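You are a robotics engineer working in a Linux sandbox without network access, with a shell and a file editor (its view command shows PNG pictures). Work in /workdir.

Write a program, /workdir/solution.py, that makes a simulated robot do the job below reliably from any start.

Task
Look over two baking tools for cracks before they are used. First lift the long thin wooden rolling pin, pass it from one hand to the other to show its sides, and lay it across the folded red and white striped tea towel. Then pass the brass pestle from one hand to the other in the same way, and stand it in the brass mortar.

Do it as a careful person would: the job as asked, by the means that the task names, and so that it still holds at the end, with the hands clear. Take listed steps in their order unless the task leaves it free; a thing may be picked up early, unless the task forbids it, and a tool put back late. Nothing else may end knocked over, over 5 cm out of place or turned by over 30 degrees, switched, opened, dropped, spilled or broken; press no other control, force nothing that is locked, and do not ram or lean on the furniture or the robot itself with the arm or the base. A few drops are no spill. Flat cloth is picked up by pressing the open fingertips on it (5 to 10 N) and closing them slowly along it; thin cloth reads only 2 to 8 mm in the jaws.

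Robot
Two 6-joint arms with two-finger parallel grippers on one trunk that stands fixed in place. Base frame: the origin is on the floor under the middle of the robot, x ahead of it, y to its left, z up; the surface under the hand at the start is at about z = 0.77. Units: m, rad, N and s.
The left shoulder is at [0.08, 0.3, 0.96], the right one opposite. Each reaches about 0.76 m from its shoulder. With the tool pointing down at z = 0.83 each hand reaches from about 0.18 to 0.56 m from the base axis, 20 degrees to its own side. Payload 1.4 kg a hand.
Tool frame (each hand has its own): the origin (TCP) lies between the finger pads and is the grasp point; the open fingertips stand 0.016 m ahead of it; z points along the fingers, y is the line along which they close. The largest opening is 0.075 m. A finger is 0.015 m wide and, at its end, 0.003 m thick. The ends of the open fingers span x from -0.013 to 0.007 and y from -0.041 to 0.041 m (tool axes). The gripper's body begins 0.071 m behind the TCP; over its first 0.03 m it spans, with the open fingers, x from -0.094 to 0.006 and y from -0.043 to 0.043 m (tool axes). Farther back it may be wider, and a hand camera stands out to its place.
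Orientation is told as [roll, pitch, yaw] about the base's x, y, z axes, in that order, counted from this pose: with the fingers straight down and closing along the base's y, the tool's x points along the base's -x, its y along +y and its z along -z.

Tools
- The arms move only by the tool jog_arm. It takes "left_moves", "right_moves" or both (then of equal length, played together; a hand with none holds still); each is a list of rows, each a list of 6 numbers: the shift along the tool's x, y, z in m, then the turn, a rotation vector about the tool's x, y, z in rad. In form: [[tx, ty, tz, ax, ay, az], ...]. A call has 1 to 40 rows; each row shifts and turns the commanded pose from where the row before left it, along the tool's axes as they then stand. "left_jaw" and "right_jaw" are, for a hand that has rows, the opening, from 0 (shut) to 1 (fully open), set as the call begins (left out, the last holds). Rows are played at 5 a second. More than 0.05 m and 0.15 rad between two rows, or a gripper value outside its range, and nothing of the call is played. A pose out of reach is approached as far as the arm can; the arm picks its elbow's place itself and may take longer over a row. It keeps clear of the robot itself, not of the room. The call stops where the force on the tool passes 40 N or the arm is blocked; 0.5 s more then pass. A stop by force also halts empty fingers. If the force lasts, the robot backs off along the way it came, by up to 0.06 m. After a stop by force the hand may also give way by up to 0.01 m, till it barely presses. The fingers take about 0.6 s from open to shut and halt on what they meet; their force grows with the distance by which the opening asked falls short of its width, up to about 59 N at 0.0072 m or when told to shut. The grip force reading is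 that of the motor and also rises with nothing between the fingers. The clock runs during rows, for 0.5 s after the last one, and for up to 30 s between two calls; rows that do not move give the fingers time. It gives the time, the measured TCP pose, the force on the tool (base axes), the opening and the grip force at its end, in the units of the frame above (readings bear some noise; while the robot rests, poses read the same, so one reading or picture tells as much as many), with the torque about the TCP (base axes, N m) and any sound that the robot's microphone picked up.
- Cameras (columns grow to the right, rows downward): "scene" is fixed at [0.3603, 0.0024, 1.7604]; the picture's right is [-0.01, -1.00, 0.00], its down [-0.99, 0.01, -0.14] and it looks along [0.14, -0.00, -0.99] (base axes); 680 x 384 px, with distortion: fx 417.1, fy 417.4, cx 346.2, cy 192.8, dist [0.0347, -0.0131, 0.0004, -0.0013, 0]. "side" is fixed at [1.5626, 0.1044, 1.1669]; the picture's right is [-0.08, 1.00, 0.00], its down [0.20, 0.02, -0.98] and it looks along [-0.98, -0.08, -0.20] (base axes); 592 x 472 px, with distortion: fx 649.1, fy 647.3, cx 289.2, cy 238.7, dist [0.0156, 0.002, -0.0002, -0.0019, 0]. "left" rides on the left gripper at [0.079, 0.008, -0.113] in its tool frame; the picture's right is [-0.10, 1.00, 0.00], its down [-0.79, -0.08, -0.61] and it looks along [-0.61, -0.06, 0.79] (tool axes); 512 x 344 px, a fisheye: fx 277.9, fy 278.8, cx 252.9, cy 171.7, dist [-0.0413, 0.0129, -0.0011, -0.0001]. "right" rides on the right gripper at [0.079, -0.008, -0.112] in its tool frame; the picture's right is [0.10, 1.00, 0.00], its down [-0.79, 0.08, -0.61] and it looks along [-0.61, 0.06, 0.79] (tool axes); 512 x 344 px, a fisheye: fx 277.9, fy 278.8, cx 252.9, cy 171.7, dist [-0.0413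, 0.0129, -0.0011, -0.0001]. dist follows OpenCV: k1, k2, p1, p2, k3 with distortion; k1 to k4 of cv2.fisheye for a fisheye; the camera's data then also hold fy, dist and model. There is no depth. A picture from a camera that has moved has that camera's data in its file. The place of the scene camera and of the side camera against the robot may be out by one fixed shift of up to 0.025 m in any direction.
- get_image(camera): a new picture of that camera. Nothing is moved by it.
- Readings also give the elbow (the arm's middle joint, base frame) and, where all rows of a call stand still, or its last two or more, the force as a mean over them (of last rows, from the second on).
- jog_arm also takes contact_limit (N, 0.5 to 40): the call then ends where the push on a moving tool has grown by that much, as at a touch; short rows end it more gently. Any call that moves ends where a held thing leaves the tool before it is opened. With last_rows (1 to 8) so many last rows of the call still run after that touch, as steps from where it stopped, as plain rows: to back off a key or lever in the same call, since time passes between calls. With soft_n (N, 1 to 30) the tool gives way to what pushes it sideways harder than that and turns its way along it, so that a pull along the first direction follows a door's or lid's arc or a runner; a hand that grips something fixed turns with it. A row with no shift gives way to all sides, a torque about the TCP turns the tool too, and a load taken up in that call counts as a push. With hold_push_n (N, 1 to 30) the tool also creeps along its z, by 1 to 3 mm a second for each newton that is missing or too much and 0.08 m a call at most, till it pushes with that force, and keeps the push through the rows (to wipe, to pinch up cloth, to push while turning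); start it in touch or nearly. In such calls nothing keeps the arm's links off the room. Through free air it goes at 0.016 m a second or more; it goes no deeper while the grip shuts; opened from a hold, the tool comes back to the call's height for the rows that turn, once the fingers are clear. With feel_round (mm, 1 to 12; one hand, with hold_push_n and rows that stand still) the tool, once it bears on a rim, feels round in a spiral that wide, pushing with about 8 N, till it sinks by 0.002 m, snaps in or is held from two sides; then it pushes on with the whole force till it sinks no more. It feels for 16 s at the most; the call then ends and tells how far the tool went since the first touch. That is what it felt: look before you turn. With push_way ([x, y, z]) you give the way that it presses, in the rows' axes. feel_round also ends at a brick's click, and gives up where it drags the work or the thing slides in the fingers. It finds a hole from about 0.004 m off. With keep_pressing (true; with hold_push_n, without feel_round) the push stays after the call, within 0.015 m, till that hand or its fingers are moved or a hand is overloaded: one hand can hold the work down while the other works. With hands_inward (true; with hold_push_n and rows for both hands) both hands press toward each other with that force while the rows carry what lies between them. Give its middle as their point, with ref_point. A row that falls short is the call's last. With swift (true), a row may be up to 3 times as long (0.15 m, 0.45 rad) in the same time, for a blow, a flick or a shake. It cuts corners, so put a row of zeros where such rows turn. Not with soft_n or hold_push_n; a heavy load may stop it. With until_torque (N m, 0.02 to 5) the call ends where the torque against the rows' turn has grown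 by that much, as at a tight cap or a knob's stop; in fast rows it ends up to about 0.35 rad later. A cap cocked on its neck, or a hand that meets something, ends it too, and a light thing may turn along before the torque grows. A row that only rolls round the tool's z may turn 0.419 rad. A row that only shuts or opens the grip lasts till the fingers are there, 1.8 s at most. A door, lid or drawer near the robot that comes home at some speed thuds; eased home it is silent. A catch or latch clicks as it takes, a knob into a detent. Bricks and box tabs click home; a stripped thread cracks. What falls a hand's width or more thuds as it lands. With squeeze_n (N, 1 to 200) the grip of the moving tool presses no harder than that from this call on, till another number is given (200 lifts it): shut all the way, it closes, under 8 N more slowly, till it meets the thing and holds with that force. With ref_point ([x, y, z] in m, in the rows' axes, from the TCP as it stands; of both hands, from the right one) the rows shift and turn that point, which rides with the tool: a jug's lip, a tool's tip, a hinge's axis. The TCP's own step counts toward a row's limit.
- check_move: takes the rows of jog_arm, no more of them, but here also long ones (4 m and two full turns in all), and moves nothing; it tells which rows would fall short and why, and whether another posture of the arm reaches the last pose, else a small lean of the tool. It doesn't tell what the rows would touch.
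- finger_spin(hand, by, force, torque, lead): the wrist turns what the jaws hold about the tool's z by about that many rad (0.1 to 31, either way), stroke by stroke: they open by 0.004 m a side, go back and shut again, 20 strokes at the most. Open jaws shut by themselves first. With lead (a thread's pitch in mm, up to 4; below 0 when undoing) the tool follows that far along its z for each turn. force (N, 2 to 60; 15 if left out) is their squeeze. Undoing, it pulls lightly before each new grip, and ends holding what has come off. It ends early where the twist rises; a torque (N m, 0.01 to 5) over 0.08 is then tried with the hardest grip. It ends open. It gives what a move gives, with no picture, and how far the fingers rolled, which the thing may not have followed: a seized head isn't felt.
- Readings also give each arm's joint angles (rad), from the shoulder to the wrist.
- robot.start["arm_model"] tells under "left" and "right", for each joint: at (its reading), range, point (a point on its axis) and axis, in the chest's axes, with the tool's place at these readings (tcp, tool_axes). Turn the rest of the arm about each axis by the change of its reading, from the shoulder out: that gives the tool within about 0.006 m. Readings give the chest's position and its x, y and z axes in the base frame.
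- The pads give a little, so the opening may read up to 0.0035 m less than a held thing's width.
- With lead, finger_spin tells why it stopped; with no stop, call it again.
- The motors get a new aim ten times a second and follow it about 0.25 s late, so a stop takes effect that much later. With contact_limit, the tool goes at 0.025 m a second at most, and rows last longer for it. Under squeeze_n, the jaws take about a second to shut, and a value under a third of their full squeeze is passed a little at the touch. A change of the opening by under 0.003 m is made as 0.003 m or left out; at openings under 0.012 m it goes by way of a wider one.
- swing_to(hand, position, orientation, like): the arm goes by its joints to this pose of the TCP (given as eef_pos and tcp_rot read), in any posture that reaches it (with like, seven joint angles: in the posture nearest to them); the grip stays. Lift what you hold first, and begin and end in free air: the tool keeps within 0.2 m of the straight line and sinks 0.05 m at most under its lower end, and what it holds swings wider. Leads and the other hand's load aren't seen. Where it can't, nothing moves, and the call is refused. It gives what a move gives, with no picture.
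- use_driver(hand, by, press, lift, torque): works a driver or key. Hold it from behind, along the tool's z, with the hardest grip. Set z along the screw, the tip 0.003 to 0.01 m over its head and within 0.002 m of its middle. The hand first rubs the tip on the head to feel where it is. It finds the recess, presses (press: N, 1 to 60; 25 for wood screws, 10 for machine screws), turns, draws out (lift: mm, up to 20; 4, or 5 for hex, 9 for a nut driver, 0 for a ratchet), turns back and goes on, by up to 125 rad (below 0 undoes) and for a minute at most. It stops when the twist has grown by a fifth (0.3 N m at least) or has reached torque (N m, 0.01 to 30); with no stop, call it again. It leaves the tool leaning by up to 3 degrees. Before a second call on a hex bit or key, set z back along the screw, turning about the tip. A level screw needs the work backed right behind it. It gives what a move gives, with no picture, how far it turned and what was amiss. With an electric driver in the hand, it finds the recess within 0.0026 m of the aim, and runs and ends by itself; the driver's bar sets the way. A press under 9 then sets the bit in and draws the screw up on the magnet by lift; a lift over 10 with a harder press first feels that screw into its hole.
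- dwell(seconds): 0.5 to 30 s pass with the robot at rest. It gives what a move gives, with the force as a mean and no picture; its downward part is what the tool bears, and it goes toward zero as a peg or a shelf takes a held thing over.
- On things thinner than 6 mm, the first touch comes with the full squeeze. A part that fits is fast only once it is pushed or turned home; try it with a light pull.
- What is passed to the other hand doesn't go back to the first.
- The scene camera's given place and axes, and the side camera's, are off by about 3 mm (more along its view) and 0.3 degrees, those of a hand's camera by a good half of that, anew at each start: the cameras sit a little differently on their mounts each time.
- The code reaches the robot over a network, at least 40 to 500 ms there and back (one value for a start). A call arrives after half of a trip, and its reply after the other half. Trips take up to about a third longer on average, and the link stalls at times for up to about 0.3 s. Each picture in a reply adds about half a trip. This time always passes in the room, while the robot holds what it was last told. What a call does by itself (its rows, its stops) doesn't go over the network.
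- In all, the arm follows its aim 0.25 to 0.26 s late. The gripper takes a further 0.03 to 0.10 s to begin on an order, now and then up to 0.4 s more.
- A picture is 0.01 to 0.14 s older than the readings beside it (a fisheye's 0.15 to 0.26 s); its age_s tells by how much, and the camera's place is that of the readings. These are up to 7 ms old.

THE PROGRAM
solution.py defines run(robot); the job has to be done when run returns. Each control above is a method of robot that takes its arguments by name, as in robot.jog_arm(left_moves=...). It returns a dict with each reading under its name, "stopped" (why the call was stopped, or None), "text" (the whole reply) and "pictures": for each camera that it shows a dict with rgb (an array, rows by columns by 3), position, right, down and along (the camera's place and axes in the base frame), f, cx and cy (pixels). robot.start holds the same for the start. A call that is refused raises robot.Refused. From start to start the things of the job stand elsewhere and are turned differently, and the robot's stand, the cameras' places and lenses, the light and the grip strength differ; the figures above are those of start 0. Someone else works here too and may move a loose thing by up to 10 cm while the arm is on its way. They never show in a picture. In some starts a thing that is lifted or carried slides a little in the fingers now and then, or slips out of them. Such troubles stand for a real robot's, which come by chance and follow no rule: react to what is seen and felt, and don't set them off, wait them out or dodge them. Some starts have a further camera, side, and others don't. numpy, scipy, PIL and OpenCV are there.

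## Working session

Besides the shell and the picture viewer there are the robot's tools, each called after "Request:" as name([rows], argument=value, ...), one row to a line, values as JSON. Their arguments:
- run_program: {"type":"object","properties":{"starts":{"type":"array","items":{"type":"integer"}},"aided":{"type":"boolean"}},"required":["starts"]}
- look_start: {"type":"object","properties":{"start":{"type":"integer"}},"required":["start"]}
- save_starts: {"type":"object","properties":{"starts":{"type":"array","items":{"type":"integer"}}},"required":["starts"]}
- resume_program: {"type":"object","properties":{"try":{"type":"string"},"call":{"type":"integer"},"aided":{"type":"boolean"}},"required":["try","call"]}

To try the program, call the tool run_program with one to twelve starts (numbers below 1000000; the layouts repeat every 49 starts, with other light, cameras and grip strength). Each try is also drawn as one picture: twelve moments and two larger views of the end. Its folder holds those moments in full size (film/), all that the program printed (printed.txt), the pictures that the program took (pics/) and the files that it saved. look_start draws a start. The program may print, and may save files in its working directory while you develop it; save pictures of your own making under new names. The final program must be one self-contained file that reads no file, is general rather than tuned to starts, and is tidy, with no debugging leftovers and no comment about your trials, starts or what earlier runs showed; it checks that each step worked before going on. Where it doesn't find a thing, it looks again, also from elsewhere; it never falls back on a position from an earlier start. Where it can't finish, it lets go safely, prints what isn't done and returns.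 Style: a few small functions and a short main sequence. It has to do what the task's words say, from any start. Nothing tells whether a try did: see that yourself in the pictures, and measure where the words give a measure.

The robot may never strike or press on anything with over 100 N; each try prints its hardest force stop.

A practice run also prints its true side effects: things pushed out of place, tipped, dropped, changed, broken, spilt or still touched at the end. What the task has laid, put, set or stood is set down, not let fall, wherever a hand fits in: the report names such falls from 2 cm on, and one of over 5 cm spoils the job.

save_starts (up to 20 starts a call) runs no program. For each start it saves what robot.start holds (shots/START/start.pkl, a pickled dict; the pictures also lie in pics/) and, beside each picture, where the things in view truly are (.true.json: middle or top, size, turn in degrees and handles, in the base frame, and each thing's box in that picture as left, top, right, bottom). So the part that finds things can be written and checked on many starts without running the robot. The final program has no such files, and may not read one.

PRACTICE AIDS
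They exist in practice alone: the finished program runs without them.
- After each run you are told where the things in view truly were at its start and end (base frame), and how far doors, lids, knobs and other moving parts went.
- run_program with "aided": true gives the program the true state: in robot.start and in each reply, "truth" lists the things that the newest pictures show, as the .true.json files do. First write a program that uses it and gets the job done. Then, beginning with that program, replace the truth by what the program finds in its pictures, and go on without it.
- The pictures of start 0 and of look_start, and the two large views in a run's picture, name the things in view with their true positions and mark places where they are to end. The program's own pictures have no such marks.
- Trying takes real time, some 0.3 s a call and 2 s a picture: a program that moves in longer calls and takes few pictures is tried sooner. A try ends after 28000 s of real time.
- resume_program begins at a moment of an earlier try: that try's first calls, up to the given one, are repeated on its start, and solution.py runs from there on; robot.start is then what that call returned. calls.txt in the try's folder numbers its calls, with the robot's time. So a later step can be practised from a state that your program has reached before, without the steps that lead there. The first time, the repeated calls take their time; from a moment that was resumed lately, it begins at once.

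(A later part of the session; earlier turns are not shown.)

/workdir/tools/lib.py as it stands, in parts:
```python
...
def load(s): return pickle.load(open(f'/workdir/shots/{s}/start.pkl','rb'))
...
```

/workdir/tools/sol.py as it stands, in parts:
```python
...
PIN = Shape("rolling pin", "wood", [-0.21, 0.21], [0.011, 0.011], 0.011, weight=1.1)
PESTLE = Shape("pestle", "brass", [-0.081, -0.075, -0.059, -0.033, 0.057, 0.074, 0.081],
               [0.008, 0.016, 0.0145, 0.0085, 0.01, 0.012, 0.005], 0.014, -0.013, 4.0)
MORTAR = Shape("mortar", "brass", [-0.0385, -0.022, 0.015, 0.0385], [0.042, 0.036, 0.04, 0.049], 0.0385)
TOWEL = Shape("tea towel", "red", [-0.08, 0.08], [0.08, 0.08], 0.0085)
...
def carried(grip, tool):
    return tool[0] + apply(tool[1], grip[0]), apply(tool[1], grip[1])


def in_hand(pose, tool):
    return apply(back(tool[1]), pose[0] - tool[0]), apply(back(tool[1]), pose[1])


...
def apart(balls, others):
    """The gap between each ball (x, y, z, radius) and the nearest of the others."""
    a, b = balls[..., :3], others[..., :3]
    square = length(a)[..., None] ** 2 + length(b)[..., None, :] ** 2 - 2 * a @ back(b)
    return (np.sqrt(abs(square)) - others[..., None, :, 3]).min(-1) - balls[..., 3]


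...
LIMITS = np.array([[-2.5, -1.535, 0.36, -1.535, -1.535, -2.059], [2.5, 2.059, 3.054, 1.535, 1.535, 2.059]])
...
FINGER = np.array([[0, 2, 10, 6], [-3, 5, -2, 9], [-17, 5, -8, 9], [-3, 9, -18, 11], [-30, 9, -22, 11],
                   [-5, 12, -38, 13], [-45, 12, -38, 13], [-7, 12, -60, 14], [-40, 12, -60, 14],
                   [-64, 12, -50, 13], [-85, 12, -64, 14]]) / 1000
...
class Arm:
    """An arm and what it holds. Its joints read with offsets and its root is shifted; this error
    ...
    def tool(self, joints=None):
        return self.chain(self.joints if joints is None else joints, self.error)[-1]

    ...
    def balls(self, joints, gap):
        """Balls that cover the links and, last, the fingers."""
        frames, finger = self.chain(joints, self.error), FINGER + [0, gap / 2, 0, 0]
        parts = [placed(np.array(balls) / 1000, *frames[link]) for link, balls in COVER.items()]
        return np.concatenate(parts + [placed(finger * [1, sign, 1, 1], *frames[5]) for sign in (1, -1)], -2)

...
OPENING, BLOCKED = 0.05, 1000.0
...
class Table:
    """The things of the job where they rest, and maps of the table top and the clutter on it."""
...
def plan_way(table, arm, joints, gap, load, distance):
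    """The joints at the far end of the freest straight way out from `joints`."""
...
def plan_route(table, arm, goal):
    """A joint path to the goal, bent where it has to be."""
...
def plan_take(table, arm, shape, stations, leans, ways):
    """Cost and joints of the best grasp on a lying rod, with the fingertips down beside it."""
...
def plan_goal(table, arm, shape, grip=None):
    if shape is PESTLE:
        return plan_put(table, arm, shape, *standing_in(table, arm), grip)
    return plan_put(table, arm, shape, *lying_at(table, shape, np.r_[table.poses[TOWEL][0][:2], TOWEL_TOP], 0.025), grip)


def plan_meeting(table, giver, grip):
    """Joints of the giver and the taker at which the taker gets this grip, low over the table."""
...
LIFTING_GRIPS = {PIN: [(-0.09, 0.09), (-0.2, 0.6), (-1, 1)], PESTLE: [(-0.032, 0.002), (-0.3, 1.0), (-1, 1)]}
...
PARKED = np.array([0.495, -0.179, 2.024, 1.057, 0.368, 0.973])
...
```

View /workdir/view/charts.png

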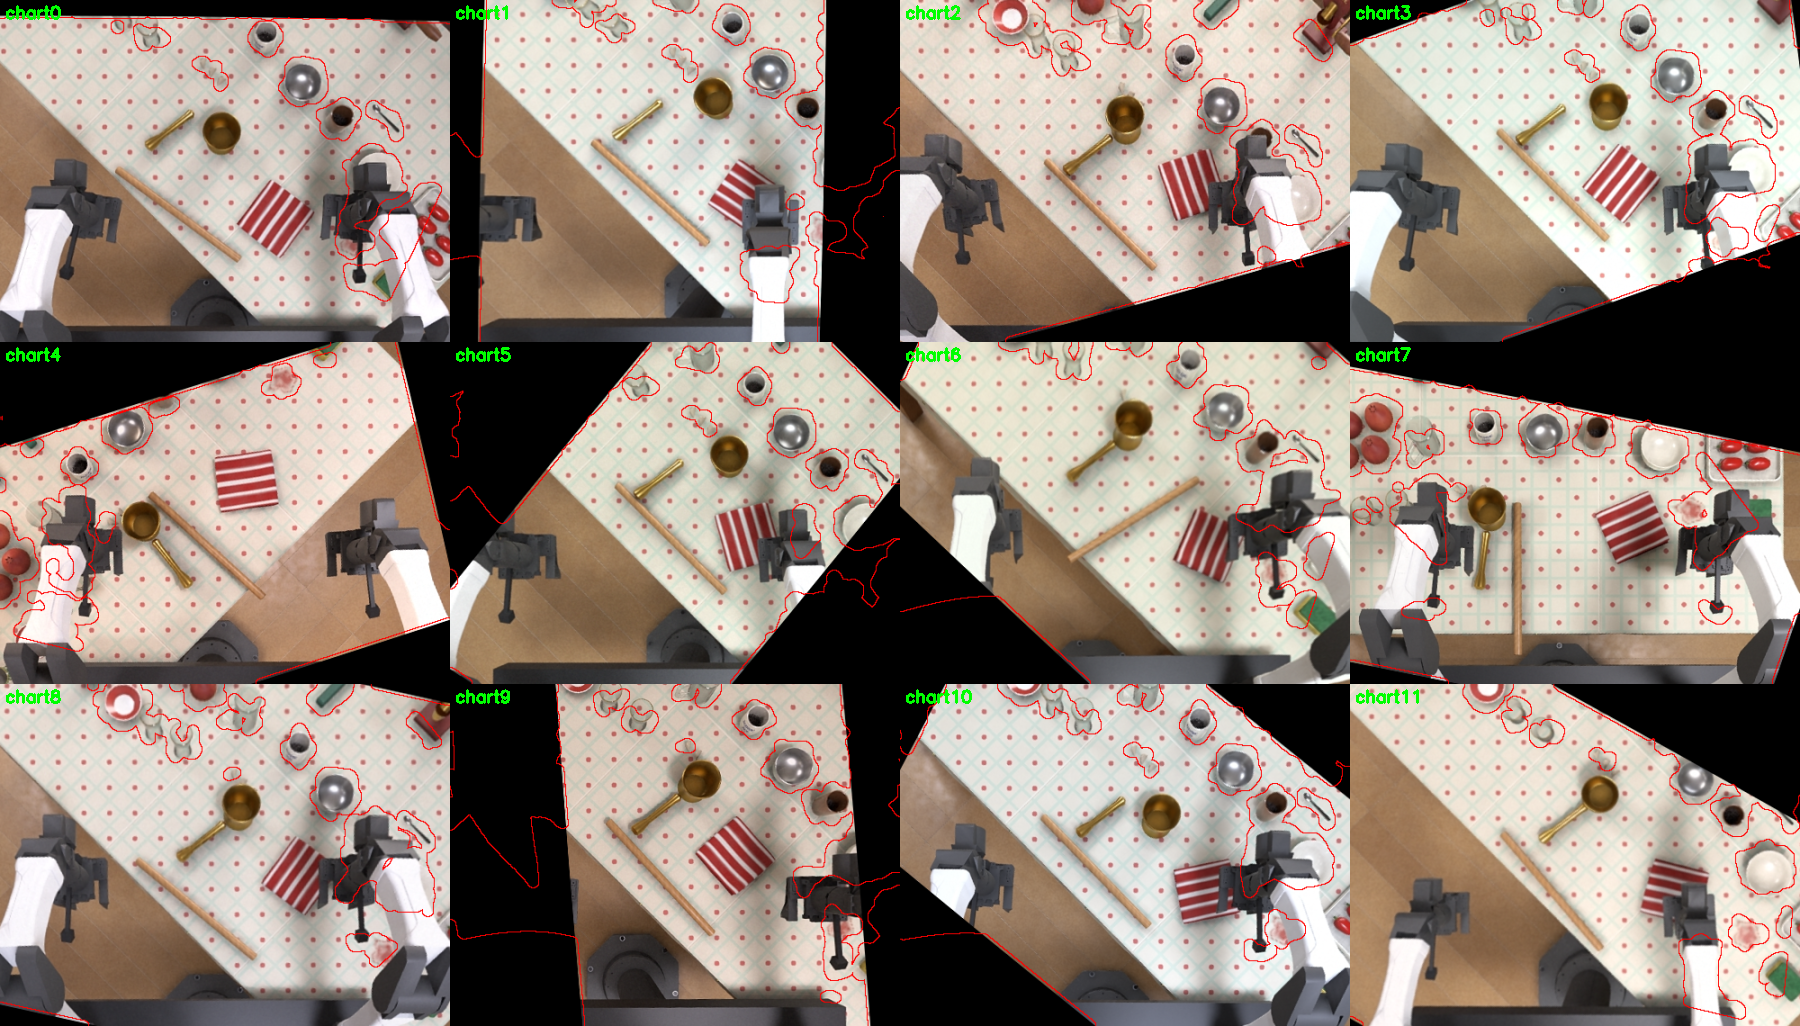

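```bash
cd /workdir && cat > tools/t_plan.py <<'EOF'
import sys,time,pickle; sys.path.insert(0,'tools')
from lib import load
from sol import *
np.set_printoptions(precision=2,suppress=True,linewidth=200)
SH={s.name:s for s in (PIN,PESTLE,MORTAR,TOWEL)}
def setup(s):
    d=pickle.load(open(f'shots/{s}/table.pkl','rb')); st=load(s)
    T=Table(); T.poses={SH[k]:v for k,v in d['poses'].items()}; T.clutter=d['true']; T.edge=d['edge']
    L,R=Arm('left',st),Arm('right',st); L.other,R.other=R,L
    for a,e in zip((L,R),d['err']): a.joints=PARKED*[a.side,1,1,1,a.side,a.side]; a.error=e
    return T,L,R
def desc(g):
    m,a=g; st=-(m@a); return f"st{st*1000:.0f} ln{np.degrees(np.arcsin(abs(a[2])*np.sign(-a[0]*a[2]))):.0f} w{-np.sign(a[0]):.0f}"
def room(T,a,q,gap,load=None,partner=None):
    b=a.balls(q,gap); r=T.room(b)
    return r[:-2*len(FINGER)].min()*1000, np.minimum(q-LIMITS[0],LIMITS[1]-q).min()
if __name__=='__main__':
  for s in map(int,sys.argv[1:]):
    T,L,R=setup(s)
    for sh in (PIN,PESTLE):
        t0=time.time()
        for a in (L,R): a.joints=PARKED*[a.side,1,1,1,a.side,a.side]; a.load=None; a.gap=.075
        take={a:plan_take(T,a,sh,*LIFTING_GRIPS[sh]) for a in (L,R)}; pose=T.poses.pop(sh)
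        goal={a:plan_goal(T,a,sh) for a in (L,R)}
        g=min((L,R),key=lambda a:take[a][0]+goal[a.other][0]); k=g.other
        o=f"{s:2d} {sh.name[:3]} take {take[L][0]:.0f}/{take[R][0]:.0f} goal {goal[L][0]:.0f}/{goal[R][0]:.0f} {g.hand[0]}"
        try:
            g.joints=take[g][1]; grip=in_hand(pose,g.tool()); g.gap=.02
            if sh is PIN and grip[0]@grip[1]<0: grip=grip[0],-grip[1]
            g.load=sh,grip; o+=' | '+desc(grip)+' r%.0f sl%.2f'%room(T,g,g.joints,OPENING)
            g.joints=plan_way(T,g,g.joints,g.gap,g.load,0.11)
            c,q,grip2=goal[k]; o+=' | '+desc(grip2)+' r%.0f sl%.2f'%room(T,k,q,OPENING)
            gv,tk=plan_meeting(T,g,grip2); p,ax=carried(grip,g.tool(gv))
            o+=f" | meet {p} {ax} gap{apart(g.balls(gv,.02),k.balls(tk,OPENING)).min()*1000:.0f} sl{room(T,g,gv,.02)[1]:.2f},{room(T,k,tk,.02)[1]:.2f}"
            plan_route(T,g,gv); g.joints=gv; g.load=None; k.joints=tk; k.load=sh,grip2; k.gap=.02; g.gap=OPENING
            g.joints=plan_way(T,g,g.joints,g.gap,None,0.08); pk=PARKED*[g.side,1,1,1,g.side,g.side]; plan_route(T,g,pk); g.joints=pk
            sq=plan_way(T,k,q,.02,k.load,.09); plan_route(T,k,sq)
            T.poses[sh]=carried(grip2,k.tool(q)); o+=f" | put{T.poses[sh][0]-T.poses[TOWEL if sh is PIN else MORTAR][0]}{T.poses[sh][1]}"
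        except Trouble as e: o+=' TROUBLE '+str(e)
        print(o,f'{time.time()-t0:.0f}s',flush=True)
EOF
export OMP_NUM_THREADS=1; time (python tools/t_plan.py $(seq 0 24) > /tmp/a.txt 2>&1 & python tools/t_plan.py $(seq 25 48) > /tmp/b.txt 2>&1; wait); cat /tmp/a.txt /tmp/b.txt
```

```text
/workdir/tools/sol.py:664: RuntimeWarning: divide by zero encountered in divide
  depth = (placed(FINGERTIPS, place, axes)[..., 2].min(1) - pose[0][2] + shape.height) / axes[:, 2, 2]
/workdir/tools/sol.py:665: RuntimeWarning: invalid value encountered in multiply
  joints = arm.reach(place - depth[:, None] * axes[..., 2], axes)
 0 rol take 4/5 goal 15/14 l | st-1 ln14 w1 r64 sl0.44 | st115 ln13 w1 r70 sl0.27 | meet [ 0.42 -0.11  0.9 ] [ 0.53 -0.75  0.4 ] gap38 sl0.47,0.88 | put[-0.   -0.    0.02][-0.69  0.72  0.  ] 6s
 0 pes take 6/inf goal 2/1 l | st-19 ln42 w1 r27 sl0.26 | st47 ln-20 w1 r52 sl0.77 | meet [ 0.45 -0.2   0.9 ] [ 0.46 -0.89  0.03] gap40 sl0.32,0.82 | put[-0.   -0.    0.06][0. 0. 1.] 2s
 1 rol take 4/5 goal 15/14 l | st-1 ln13 w1 r44 sl0.34 | st118 ln19 w-1 r63 sl0.85 | meet [ 0.44 -0.19  0.9 ] [-0.87 -0.45 -0.18] gap29 sl0.28,0.64 | put[ 0.   -0.    0.02][-0.55 -0.84 -0.  ] 4s
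 1 pes take 7/inf goal 45/2 l | st-20 ln48 w1 r12 sl0.24 | st47 ln-17 w1 r33 sl0.41 | meet [ 0.5 -0.2  0.9] [ 0.5  -0.87  0.03] gap44 sl0.44,0.82 | put[-0.   -0.    0.06][0. 0. 1.] 4s
 2 rol take 5/4 goal 16/15 l | st-6 ln6 w-1 r54 sl0.23 | st118 ln19 w-1 r72 sl1.09 | meet [ 0.48 -0.19  0.9 ] [-0.89 -0.43 -0.13] gap44 sl0.66,0.73 | put[ 0.   -0.    0.02][-0.99 -0.17 -0.  ] 5s
 2 pes take 5/inf goal 2/2 l | st-18 ln29 w1 r35 sl0.28 | st47 ln-19 w1 r46 sl0.59 | meet [ 0.46 -0.2   0.9 ] [ 0.51 -0.8   0.32] gap31 sl0.47,0.96 | put[0.   0.   0.06][0. 0. 1.] 2s
 3 rol take 5/5 goal 15/14 l | st-3 ln-6 w-1 r34 sl0.26 | st115 ln13 w1 r58 sl0.29 | meet [ 0.44 -0.13  0.9 ] [0.82 0.39 0.43] gap38 sl0.36,0.51 | put[-0.    0.    0.02][-0.68  0.74  0.  ] 5s
 3 pes take 8/inf goal 15/2 l | st-21 ln50 w1 r8 sl0.23 | st47 ln-19 w1 r48 sl0.64 | meet [ 0.45 -0.2   0.9 ] [ 0.59 -0.8  -0.1 ] gap44 sl0.53,0.66 | put[-0.   -0.    0.06][0. 0. 1.] 4s
 4 rol take 4/4 goal 16/15 l | st-0 ln12 w1 r36 sl0.28 | st115 ln19 w-1 r49 sl0.61 | meet [0.39 0.09 0.9 ] [ 0.61 -0.74  0.28] gap31 sl0.29,0.31 | put[-0.    0.    0.02][-0.99 -0.16 -0.  ] 5s
 4 pes take 5/5 goal 1/2 r | st-17 ln19 w1 r39 sl0.33 | st47 ln-23 w1 r30 sl0.59 | meet [0.35 0.19 0.9 ] [0.78 0.58 0.22] gap23 sl0.73,0.33 | put[0.   0.   0.06][ 0. -0.  1.] 4s
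 5 rol take 5/4 goal 15/14 l | st-0 ln11 w-1 r38 sl0.28 | st114 ln13 w1 r59 sl0.64 | meet [ 0.46 -0.16  0.91] [-0.24  0.9   0.37] gap31 sl0.29,0.59 | put[-0.    0.    0.02][-0.27  0.96  0.  ] 5s
 5 pes take 6/inf goal 17/1 l | st-19 ln40 w1 r34 sl0.26 | st47 ln-20 w1 r52 sl0.76 | meet [ 0.5 -0.2  0.9] [ 0.56 -0.82  0.11] gap39 sl0.40,0.75 | put[-0.   -0.    0.06][0. 0. 1.] 3s
 6 rol take 5/7 goal 15/14 l | st-8 ln22 w1 r41 sl0.29 | st115 ln17 w-1 r53 sl0.78 | meet [ 0.42 -0.2   0.9 ] [-0.73 -0.64 -0.25] gap30 sl0.37,0.63 | put[ 0.   -0.    0.02][-0.46 -0.89 -0.  ] 4s
 6 pes take 7/inf goal 4/5 l | st-19 ln45 w1 r20 sl0.25 | st47 ln5 w1 r15 sl0.18 | meet [ 0.5 -0.2  0.9] [ 0.61 -0.79 -0.  ] gap40 sl0.48,1.03 | put[-0.01 -0.    0.06][-0. -0.  1.] 2s
 7 rol take 4/5 goal 15/14 l | st-1 ln13 w1 r53 sl1.06 | st114 ln18 w-1 r65 sl1.04 | meet [ 0.41 -0.19  0.9 ] [-0.73 -0.63 -0.25] gap28 sl0.34,0.63 | put[-0.   -0.    0.02][-0.92 -0.39 -0.  ] 4s
 7 pes take 4/22 goal 1/2 l | st-16 ln16 w1 r44 sl1.11 | st47 ln-16 w1 r31 sl0.30 | meet [ 0.44 -0.2   0.9 ] [ 0.76 -0.26  0.6 ] gap21 sl1.19,0.52 | put[-0.   -0.    0.06][0. 0. 1.] 3s
 8 rol take 4/4 goal 16/16 l | st-2 ln14 w1 r61 sl0.42 | st111 ln17 w-1 r70 sl0.89 | meet [ 0.47 -0.2   0.9 ] [-0.88 -0.47 -0.07] gap31 sl0.32,0.59 | put[-0.    0.    0.02][-0.73  0.68 -0.  ] 5s
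 8 pes take 5/inf goal 2/1 l | st-17 ln25 w1 r35 sl0.28 | st47 ln-20 w1 r55 sl0.83 | meet [ 0.39 -0.2   0.9 ] [ 0.8  -0.59  0.06] gap28 sl0.50,0.51 | put[-0.   -0.    0.06][0. 0. 1.] 3s
 9 rol take 5/4 goal 15/14 l | st-1 ln10 w-1 r39 sl0.27 | st114 ln13 w1 r56 sl0.29 | meet [ 0.44 -0.19  0.9 ] [0.43 0.8  0.42] gap30 sl0.66,0.59 | put[-0.    0.    0.02][-0.61  0.79  0.  ] 5s
 9 pes take 7/inf goal 11/2 l | st-20 ln45 w1 r19 sl0.24 | st47 ln-19 w1 r42 sl0.46 | meet [ 0.44 -0.2   0.9 ] [ 0.6  -0.79 -0.07] gap42 sl0.65,0.67 | put[0.   0.   0.06][0. 0. 1.] 4s
10 rol take 4/5 goal 16/14 l | st-0 ln12 w1 r41 sl0.29 | st116 ln14 w1 r58 sl0.67 | meet [ 0.4 -0.2  0.9] [ 0.7  -0.63  0.33] gap35 sl0.34,0.90 | put[0.   0.   0.02][0.03 1.   0.  ] 5s
10 pes take 6/inf goal 2/1 l | st-19 ln41 w1 r30 sl0.26 | st47 ln-20 w1 r54 sl0.77 | meet [ 0.44 -0.2   0.9 ] [ 0.62 -0.79 -0.06] gap40 sl0.38,0.68 | put[-0.   -0.    0.06][0. 0. 1.] 2s
11 rol take 4/5 goal 17/14 l | st-3 ln8 w-1 r50 sl0.24 | st112 ln17 w1 r55 sl0.67 | meet [ 0.43 -0.2   0.91] [0.59 0.65 0.47] gap28 sl0.41,0.72 | put[-0.    0.    0.02][0.24 0.97 0.  ] 4s
11 pes take 7/inf goal 8/2 l | st-19 ln44 w1 r22 sl0.25 | st47 ln-18 w1 r38 sl0.44 | meet [ 0.46 -0.2   0.9 ] [ 0.57 -0.82  0.04] gap41 sl0.58,0.77 | put[0.   0.   0.06][0. 0. 1.] 3s
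12 rol take 4/5 goal 15/14 l | st-4 ln7 w-1 r66 sl0.24 | st112 ln11 w1 r70 sl0.29 | meet [ 0.38 -0.19  0.9 ] [0.54 0.71 0.45] gap36 sl0.64,0.67 | put[-0.   -0.    0.02][-0.68  0.73  0.  ] 4s
12 pes take 5/inf goal 2/1 l | st-17 ln24 w1 r40 sl0.29 | st47 ln-20 w1 r47 sl0.70 | meet [ 0.39 -0.2   0.9 ] [ 0.75 -0.66  0.04] gap27 sl0.39,0.58 | put[ 0.   -0.    0.06][0. 0. 1.] 2s
13 rol take 5/4 goal 15/15 r | st-1 ln13 w1 r64 sl0.29 | st114 ln28 w-1 r39 sl0.29 | meet [0.5  0.12 0.9 ] [-0.85  0.53  0.03] gap32 sl0.27,0.61 | put[-0.    0.    0.02][-1.    0.03 -0.  ] 4s
13 pes take 5/5 goal 1/2 r | st-17 ln19 w1 r43 sl0.36 | st47 ln-23 w1 r32 sl0.61 | meet [0.44 0.16 0.91] [0.83 0.49 0.27] gap23 sl0.48,0.32 | put[-0.    0.    0.06][ 0. -0.  1.] 4s
14 rol take 6/5 goal 16/15 r | st-3 ln15 w1 r44 sl0.58 | st121 ln31 w-1 r35 sl0.26 | meet [0.41 0.18 0.9 ] [-0.64  0.76 -0.13] gap30 sl0.66,0.64 | put[-0.    0.    0.02][-0.96 -0.29 -0.  ] 5s
14 pes take 5/5 goal 1/2 r | st-17 ln21 w1 r34 sl0.29 | st47 ln-23 w1 r31 sl0.62 | meet [0.41 0.2  0.91] [0.79 0.58 0.2 ] gap24 sl0.43,0.37 | put[0.   0.   0.06][ 0. -0.  1.] 4s
15 rol take 5/5 goal 16/14 l | st-3 ln7 w-1 r39 sl0.27 | st115 ln18 w-1 r53 sl0.76 | meet [ 0.47 -0.2   0.9 ] [-0.94 -0.34 -0.05] gap44 sl0.39,0.68 | put[-0.   -0.    0.02][-0.96 -0.28 -0.  ] 3s
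15 pes take 7/inf goal 6/2 l | st-20 ln46 w1 r17 sl0.24 | st47 ln-7 w1 r28 sl0.26 | meet [ 0.5 -0.2  0.9] [ 0.61 -0.79 -0.04] gap45 sl0.59,0.95 | put[-0.   -0.    0.06][0. 0. 1.] 2s
16 rol take 4/4 goal 15/14 l | st-2 ln14 w1 r59 sl0.38 | st116 ln9 w1 r65 sl0.26 | meet [ 0.44 -0.17  0.9 ] [ 0.66 -0.65  0.39] gap40 sl0.37,1.08 | put[-0.    0.    0.02][-0.64  0.77  0.  ] 4s
16 pes take 6/inf goal 18/1 l | st-19 ln40 w1 r32 sl0.26 | st47 ln-20 w1 r49 sl0.73 | meet [ 0.48 -0.2   0.9 ] [ 0.49 -0.86  0.12] gap39 sl0.29,0.79 | put[-0.   -0.    0.06][0. 0. 1.] 2s
17 rol take 5/4 goal inf/14 l | st-17 ln33 w1 r32 sl0.26 | st116 ln18 w-1 r66 sl1.01 | meet [ 0.5 -0.2  0.9] [-0.69 -0.69 -0.2 ] gap42 sl0.32,0.60 | put[-0.    0.    0.02][-1.    0.08 -0.  ] 3s
17 pes take 4/9 goal 1/1 l | st-16 ln16 w1 r48 sl0.75 | st47 ln-20 w1 r54 sl0.73 | meet [ 0.5  -0.18  0.9 ] [ 0.75 -0.38  0.54] gap20 sl0.47,0.36 | put[-0.   -0.    0.06][0. 0. 1.] 3s
18 rol take 5/5 goal 15/14 l | st-16 ln25 w1 r42 sl0.43 | st113 ln14 w1 r62 sl0.77 | meet [ 0.45 -0.2   0.9 ] [ 0.81 -0.54  0.24] gap40 sl0.33,1.01 | put[-0.   -0.    0.02][-0.02  1.    0.  ] 5s
18 pes take 7/inf goal 1/1 l | st-20 ln45 w1 r19 sl0.25 | st47 ln-20 w1 r51 sl0.74 | meet [ 0.45 -0.2   0.9 ] [ 0.5  -0.87  0.02] gap42 sl0.33,0.80 | put[0.   0.   0.06][0. 0. 1.] 3s
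19 rol take 4/4 goal 19/14 l | st-3 ln8 w-1 r52 sl0.24 | st110 ln16 w1 r65 sl0.29 | meet [ 0.41 -0.19  0.9 ] [0.44 0.8  0.42] gap30 sl0.69,0.61 | put[0.   0.   0.02][-0.39  0.92  0.  ] 7s
19 pes take 6/inf goal 2/1 l | st-19 ln38 w1 r33 sl0.27 | st47 ln-20 w1 r60 sl0.49 | meet [ 0.47 -0.18  0.9 ] [ 0.69 -0.72 -0.05] gap38 sl0.39,0.56 | put[ 0.   -0.    0.06][0. 0. 1.] 3s
20 rol take 5/5 goal 15/15 l | st-1 ln13 w1 r53 sl0.66 | st116 ln17 w-1 r72 sl0.97 | meet [ 0.43 -0.2   0.9 ] [-0.74 -0.65 -0.16] gap31 sl0.37,0.62 | put[-0.    0.    0.02][-0.8  0.6 -0. ] 6s
20 pes take 8/inf goal 1/1 l | st-21 ln49 w1 r10 sl0.23 | st47 ln-20 w1 r50 sl0.72 | meet [ 0.47 -0.2   0.9 ] [ 0.47 -0.88 -0.01] gap44 sl0.35,0.77 | put[0.   0.   0.06][0. 0. 1.] 3s
21 rol take 4/5 goal 16/14 l | st-3 ln15 w1 r61 sl0.81 | st116 ln18 w-1 r63 sl0.97 | meet [ 0.5 -0.2  0.9] [-0.78 -0.6  -0.17] gap29 sl0.28,0.60 | put[-0.    0.    0.02][-0.95 -0.31 -0.  ] 4s
21 pes take 4/inf goal 1/3 l | st-16 ln15 w1 r56 sl0.87 | st47 ln3 w1 r25 sl0.20 | meet [ 0.53 -0.13  0.9 ] [ 0.86 -0.35  0.38] gap19 sl0.67,0.82 | put[-0.   -0.    0.06][-0. -0.  1.] 3s
22 rol take 5/5 goal 15/15 l | st-6 ln6 w-1 r48 sl0.23 | st113 ln17 w-1 r72 sl0.95 | meet [ 0.47 -0.2   0.9 ] [-0.92 -0.37 -0.13] gap44 sl0.30,0.73 | put[-0.   -0.    0.02][-0.72  0.7  -0.  ] 5s
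22 pes take 6/inf goal 7/2 l | st-19 ln39 w1 r31 sl0.26 | st47 ln-19 w1 r49 sl0.62 | meet [ 0.46 -0.2   0.9 ] [ 0.57 -0.81  0.13] gap38 sl0.40,0.77 | put[-0.   -0.    0.06][0. 0. 1.] 3s
23 rol take 4/4 goal 16/14 l | st-1 ln13 w1 r58 sl0.28 | st113 ln16 w1 r57 sl0.74 | meet [0.51 0.   0.9 ] [ 0.65 -0.65  0.4 ] gap34 sl0.40,1.02 | put[-0.    0.    0.02][0.31 0.95 0.  ] 5s
23 pes take 6/inf goal 2/1 l | st-18 ln38 w1 r32 sl0.27 | st47 ln-20 w1 r50 sl0.77 | meet [ 0.44 -0.2   0.9 ] [ 0.49 -0.87  0.07] gap37 sl0.33,0.89 | put[ 0.   -0.    0.06][0. 0. 1.] 3s
24 rol take 4/4 goal inf/17 l | st-2 ln13 w1 r52 sl0.38 | st120 ln12 w1 r52 sl0.53 | meet [ 0.47 -0.08  0.9 ] [ 0.64 -0.65  0.4 ] gap40 sl0.31,1.12 | put[-0.01  0.    0.02][-0.25  0.97  0.  ] 5s
24 pes take 6/inf goal inf/1 l | st-19 ln44 w1 r23 sl0.25 | st47 ln-20 w1 r50 sl0.65 | meet [ 0.46 -0.19  0.9 ] [ 0.6 -0.8  0. ] gap41 sl0.47,0.65 | put[ 0.   -0.    0.06][0. 0. 1.] 2s
/workdir/tools/sol.py:664: RuntimeWarning: divide by zero encountered in divide
  depth = (placed(FINGERTIPS, place, axes)[..., 2].min(1) - pose[0][2] + shape.height) / axes[:, 2, 2]
/workdir/tools/sol.py:665: RuntimeWarning: invalid value encountered in multiply
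  joints = arm.reach(place - depth[:, None] * axes[..., 2], axes)
25 rol take 4/5 goal 16/14 l | st-1 ln11 w-1 r56 sl0.26 | st114 ln17 w1 r51 sl0.72 | meet [ 0.42 -0.17  0.91] [0.59 0.67 0.45] gap31 sl0.47,0.70 | put[0.   0.   0.02][1.   0.05 0.  ] 4s
25 pes take 5/inf goal 1/1 l | st-18 ln30 w1 r35 sl0.28 | st47 ln-20 w1 r58 sl0.42 | meet [ 0.46 -0.19  0.9 ] [ 0.68 -0.71  0.17] gap32 sl0.32,0.62 | put[ 0.   -0.    0.06][0. 0. 1.] 3s
26 rol take 4/5 goal 15/15 l | st-3 ln15 w1 r55 sl0.71 | st115 ln19 w-1 r66 sl1.06 | meet [ 0.5  -0.19  0.9 ] [-0.77 -0.61 -0.18] gap28 sl0.26,0.61 | put[-0.   -0.    0.02][-0.97 -0.25 -0.  ] 4s
26 pes take 4/inf goal 1/2 l | st-16 ln16 w1 r50 sl0.78 | st47 ln-13 w1 r37 sl0.28 | meet [ 0.53 -0.2   0.91] [ 0.77 -0.27  0.58] gap21 sl0.58,0.54 | put[0.   0.   0.06][0. 0. 1.] 4s
27 rol take 5/6 goal 16/15 l | st-8 ln23 w1 r35 sl0.27 | st116 ln16 w-1 r70 sl1.06 | meet [ 0.4 -0.2  0.9] [-0.66 -0.74 -0.13] gap32 sl0.50,0.59 | put[-0.   -0.    0.02][-1.    0.03 -0.  ] 4s
27 pes take 11/inf goal 2/1 l | st-25 ln53 w1 r-0 sl0.20 | st47 ln-20 w1 r49 sl0.76 | meet [ 0.53 -0.2   0.9 ] [ 0.44 -0.89  0.13] gap50 sl0.53,0.88 | put[-0.   -0.    0.06][0. 0. 1.] 2s
28 rol take 5/6 goal 15/14 l | st-1 ln13 w1 r57 sl0.71 | st113 ln14 w1 r55 sl0.69 | meet [ 0.43 -0.12  0.9 ] [0.87 0.28 0.4 ] gap29 sl0.89,0.50 | put[-0.    0.    0.02][0.08 1.   0.  ] 5s
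28 pes take 6/inf goal 2/2 l | st-19 ln44 w1 r22 sl0.25 | st47 ln-18 w1 r37 sl0.37 | meet [ 0.49 -0.19  0.9 ] [ 0.52 -0.85  0.02] gap42 sl0.35,0.85 | put[-0.   -0.    0.06][0. 0. 1.] 3s
29 rol take 5/5 goal 15/14 l | st-1 ln13 w1 r53 sl0.68 | st114 ln14 w1 r71 sl0.32 | meet [ 0.46 -0.19  0.9 ] [0.9  0.18 0.41] gap36 sl0.47,0.67 | put[0.   0.   0.02][-0.74  0.67  0.  ] 6s
29 pes take 8/inf goal 2/1 l | st-21 ln49 w1 r10 sl0.23 | st47 ln-20 w1 r55 sl0.76 | meet [ 0.48 -0.19  0.9 ] [ 0.45 -0.88  0.13] gap44 sl0.42,0.92 | put[0.   0.   0.06][0. 0. 1.] 3s
30 rol take 5/5 goal 15/14 l | st-2 ln14 w1 r40 sl0.42 | st118 ln15 w-1 r72 sl0.93 | meet [ 0.4 -0.2  0.9] [-0.73 -0.67 -0.12] gap29 sl0.46,0.60 | put[-0.   -0.    0.02][-0.44 -0.9  -0.  ] 6s
30 pes take 7/inf goal 2/1 l | st-20 ln46 w1 r17 sl0.24 | st47 ln-20 w1 r54 sl0.82 | meet [ 0.48 -0.2   0.9 ] [ 0.39 -0.91  0.12] gap42 sl0.44,0.85 | put[-0.   -0.    0.06][0. 0. 1.] 3s
31 rol take 4/4 goal inf/17 l | st-2 ln10 w-1 r56 sl0.25 | st115 ln16 w-1 r65 sl0.94 | meet [ 0.44 -0.18  0.9 ] [-0.96 -0.28 -0.07] gap39 sl0.53,0.69 | put[-0.01  0.    0.02][-0.86  0.51 -0.  ] 5s
31 pes take 5/inf goal 2/1 l | st-18 ln35 w1 r33 sl0.28 | st47 ln-20 w1 r45 sl0.68 | meet [ 0.47 -0.2   0.9 ] [ 0.62 -0.77  0.15] gap35 sl0.44,0.71 | put[0.   0.   0.06][0. 0. 1.] 3s
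32 rol take 4/5 goal 15/14 l | st-1 ln13 w1 r67 sl0.29 | st111 ln15 w1 r35 sl0.59 | meet [0.45 0.03 0.9 ] [ 0.68 -0.63  0.37] gap35 sl0.63,0.98 | put[0.   0.   0.02][-0.65  0.76  0.  ] 5s
32 pes take 4/inf goal 1/1 l | st-17 ln21 w1 r35 sl0.31 | st47 ln-20 w1 r57 sl0.76 | meet [ 0.36 -0.19  0.9 ] [ 0.82 -0.57  0.09] gap25 sl0.51,0.43 | put[-0.   -0.    0.06][0. 0. 1.] 3s
33 rol take 4/5 goal 19/14 l | st-2 ln14 w1 r53 sl0.45 | st114 ln17 w1 r62 sl0.22 | meet [ 0.47 -0.12  0.9 ] [ 0.65 -0.66  0.37] gap37 sl0.36,1.07 | put[-0.    0.    0.02][-0.42  0.91  0.  ] 6s
33 pes take 6/inf goal 14/1 l | st-18 ln37 w1 r32 sl0.27 | st47 ln-21 w1 r55 sl0.63 | meet [ 0.43 -0.18  0.9 ] [ 0.61 -0.79 -0.06] gap37 sl0.40,0.69 | put[ 0.   -0.    0.06][0. 0. 1.] 3s
34 rol take 5/6 goal 23/14 l | st-9 ln24 w1 r35 sl0.27 | st117 ln18 w1 r60 sl0.68 | meet [ 0.46 -0.2   0.89] [0.96 0.18 0.23] gap29 sl0.34,0.60 | put[0.   0.   0.02][0.11 0.99 0.  ] 4s
34 pes take 11/inf goal 2/1 l | st-25 ln53 w1 r-0 sl0.20 | st47 ln-20 w1 r54 sl0.67 | meet [ 0.56 -0.2   0.9 ] [ 0.54 -0.83  0.18] gap50 sl0.53,0.69 | put[ 0.   -0.    0.06][0. 0. 1.] 4s
35 rol take 4/4 goal inf/15 l | st-3 ln15 w1 r57 sl0.79 | st115 ln19 w-1 r60 sl0.90 | meet [ 0.5  -0.17  0.9 ] [-0.78 -0.61 -0.15] gap29 sl0.37,0.67 | put[-0.   -0.    0.02][-0.9   0.44 -0.  ] 4s
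35 pes take 4/10 goal 2/2 l | st-16 ln15 w1 r57 sl0.89 | st47 ln-9 w1 r31 sl0.27 | meet [ 0.53 -0.08  0.9 ] [ 0.91 -0.33  0.26] gap20 sl0.73,0.52 | put[-0.   -0.    0.06][0. 0. 1.] 3s
36 rol take 5/5 goal 18/15 l | st-9 ln23 w1 r34 sl0.29 | st117 ln32 w-1 r35 sl0.29 | meet [0.48 0.07 0.9 ] [ 0.44 -0.9   0.04] gap42 sl0.27,0.39 | put[-0.   -0.    0.02][-0.75 -0.66 -0.  ] 3s
36 pes take 5/5 goal 1/2 r | st-17 ln19 w1 r38 sl0.35 | st47 ln-23 w1 r30 sl0.61 | meet [0.41 0.2  0.9 ] [0.81 0.55 0.2 ] gap23 sl0.57,0.36 | put[-0.    0.    0.06][ 0. -0.  1.] 4s
37 rol take 5/5 goal 17/15 l | st-4 ln6 w-1 r38 sl0.26 | st115 ln19 w-1 r76 sl0.91 | meet [ 0.5 -0.2  0.9] [-0.9  -0.38 -0.19] gap49 sl0.32,0.65 | put[0.   0.   0.02][-0.71  0.71 -0.  ] 5s
37 pes take 10/inf goal 2/1 l | st-23 ln53 w1 r-0 sl0.21 | st47 ln-20 w1 r55 sl0.83 | meet [ 0.56 -0.2   0.9 ] [ 0.51 -0.85  0.12] gap48 sl0.54,0.82 | put[ 0.   -0.    0.06][0. 0. 1.] 3s
38 rol take 5/4 goal 18/16 l | st-1 ln9 w-1 r37 sl0.27 | st117 ln6 w1 r52 sl0.22 | meet [ 0.4 -0.2  0.9] [0.13 0.89 0.44] gap31 sl0.57,0.57 | put[0.   0.   0.02][-0.65  0.76  0.  ] 5s
38 pes take 6/inf goal 3/2 l | st-19 ln41 w1 r29 sl0.25 | st47 ln-18 w1 r40 sl0.44 | meet [ 0.5  -0.15  0.9 ] [ 0.57 -0.82  0.02] gap40 sl0.56,0.90 | put[-0.   -0.    0.06][0. 0. 1.] 2s
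39 rol take 4/4 goal 16/15 l | st-2 ln15 w1 r62 sl0.84 | st116 ln14 w1 r70 sl0.28 | meet [ 0.41 -0.11  0.9 ] [ 0.75 -0.63  0.19] gap37 sl0.67,1.11 | put[-0.   -0.    0.02][-0.58  0.81  0.  ] 5s
39 pes take 5/inf goal 2/1 l | st-18 ln35 w1 r35 sl0.27 | st47 ln-20 w1 r58 sl0.80 | meet [ 0.42 -0.2   0.9 ] [ 0.6  -0.8   0.01] gap36 sl0.38,0.73 | put[ 0.   -0.    0.06][0. 0. 1.] 2s
40 rol take 5/6 goal 15/14 l | st-6 ln19 w1 r42 sl0.33 | st116 ln18 w-1 r70 sl0.94 | meet [ 0.45 -0.2   0.9 ] [-0.85 -0.5  -0.16] gap30 sl0.29,0.62 | put[-0.   -0.    0.02][-0.35 -0.94 -0.  ] 4s
40 pes take 5/inf goal 2/2 l | st-18 ln33 w1 r38 sl0.27 | st47 ln-15 w1 r33 sl0.29 | meet [ 0.45 -0.19  0.9 ] [ 0.59 -0.79  0.17] gap35 sl0.41,0.85 | put[-0.   -0.    0.06][0. 0. 1.] 2s
41 rol take 4/4 goal 15/15 l | st-1 ln13 w1 r57 sl0.29 | st114 ln15 w1 r63 sl0.60 | meet [ 0.45 -0.05  0.9 ] [ 0.71 -0.64  0.29] gap35 sl0.46,1.04 | put[-0.    0.    0.02][-0.41  0.91  0.  ] 5s
41 pes take 5/inf goal 6/1 l | st-18 ln35 w1 r30 sl0.27 | st47 ln-20 w1 r55 sl0.82 | meet [ 0.46 -0.2   0.91] [ 0.67 -0.73  0.17] gap35 sl0.32,0.76 | put[-0.   -0.    0.06][0. 0. 1.] 2s
42 rol take 4/5 goal 24/15 l | st-1 ln13 w1 r46 sl0.40 | st115 ln4 w1 r52 sl0.52 | meet [ 0.39 -0.2   0.9 ] [ 0.57 -0.73  0.39] gap39 sl0.32,0.77 | put[-0.   -0.    0.02][-0.3   0.95  0.  ] 5s
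42 pes take 7/inf goal 9/2 l | st-20 ln46 w1 r18 sl0.25 | st47 ln-18 w1 r40 sl0.42 | meet [ 0.44 -0.2   0.9 ] [ 0.59 -0.81 -0.04] gap43 sl0.65,0.77 | put[0.   0.   0.06][0. 0. 1.] 2s
43 rol take 4/4 goal 17/14 l | st-3 ln16 w1 r53 sl0.72 | st114 ln19 w-1 r62 sl0.83 | meet [ 0.52 -0.15  0.89] [-0.75 -0.65 -0.13] gap29 sl0.28,0.63 | put[ 0.   -0.    0.02][-0.61 -0.79 -0.  ] 3s
43 pes take 4/8 goal 1/2 l | st-16 ln17 w1 r46 sl0.87 | st47 ln-18 w1 r40 sl0.31 | meet [ 0.52 -0.19  0.9 ] [ 0.7  -0.25  0.67] gap23 sl1.04,0.33 | put[0.   0.   0.06][0. 0. 1.] 3s
44 rol take 4/4 goal 16/15 l | st-3 ln15 w1 r56 sl0.72 | st114 ln23 w1 r49 sl0.44 | meet [ 0.47 -0.02  0.9 ] [ 0.59 -0.7   0.39] gap28 sl0.53,0.98 | put[-0.   -0.    0.02][-0.4   0.92  0.  ] 4s
44 pes take 7/inf goal 2/2 l | st-19 ln44 w1 r22 sl0.25 | st47 ln-19 w1 r49 sl0.57 | meet [ 0.45 -0.2   0.9 ] [ 0.51 -0.86  0.01] gap42 sl0.39,0.82 | put[-0.   -0.    0.06][0. 0. 1.] 2s
45 rol take 5/5 goal 15/15 r | st-7 ln20 w1 r38 sl0.30 | st115 ln18 w-1 r45 sl0.56 | meet [ 0.46 -0.05  0.9 ] [0.49 0.84 0.24] gap30 sl0.28,0.28 | put[-0.   -0.    0.02][-0.74  0.67 -0.  ] 3s
45 pes take 6/inf goal 2/2 l | st-18 ln37 w1 r32 sl0.27 | st47 ln-16 w1 r37 sl0.29 | meet [ 0.45 -0.2   0.9 ] [ 0.62 -0.78  0.05] gap38 sl0.44,0.78 | put[0.   0.   0.06][0. 0. 1.] 2s
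46 rol take 5/4 goal 15/15 l | st-1 ln13 w1 r63 sl0.81 | st117 ln16 w-1 r69 sl1.06 | meet [ 0.41 -0.2   0.9 ] [-0.73 -0.65 -0.21] gap29 sl0.37,0.61 | put[-0.   -0.    0.02][-0.96  0.29 -0.  ] 5s
46 pes take 7/inf goal 2/1 l | st-20 ln46 w1 r19 sl0.25 | st47 ln-20 w1 r49 sl0.65 | meet [ 0.43 -0.19  0.9 ] [ 0.47 -0.88 -0.02] gap42 sl0.38,0.83 | put[0.   0.   0.06][0. 0. 1.] 2s
47 rol take 4/4 goal 16/15 l | st-0 ln12 w1 r53 sl0.28 | st113 ln18 w1 r53 sl0.70 | meet [ 0.52 -0.01  0.9 ] [ 0.74 -0.58  0.33] gap34 sl0.36,1.03 | put[-0.    0.    0.02][0.26 0.97 0.  ] 5s
47 pes take 5/inf goal 2/1 l | st-18 ln30 w1 r36 sl0.28 | st47 ln-20 w1 r54 sl0.80 | meet [ 0.44 -0.2   0.9 ] [ 0.58 -0.81  0.1 ] gap32 sl0.40,0.81 | put[ 0.   -0.    0.06][0. 0. 1.] 2s
48 rol take 5/5 goal 22/15 l | st-17 ln32 w1 r35 sl0.27 | st113 ln14 w1 r54 sl0.64 | meet [ 0.49 -0.15  0.9 ] [ 0.82 -0.57  0.04] gap40 sl0.27,1.16 | put[0.   0.   0.02][0.43 0.9  0.  ] 3s
48 pes take 6/inf goal 5/2 l | st-19 ln44 w1 r23 sl0.26 | st47 ln-19 w1 r48 sl0.53 | meet [ 0.46 -0.2   0.9 ] [ 0.58 -0.81  0.06] gap41 sl0.63,0.75 | put[0.   0.   0.06][0. 0. 1.] 3s
real	3m6.895s
user	5m0.406s
sys	0m38.004s
```

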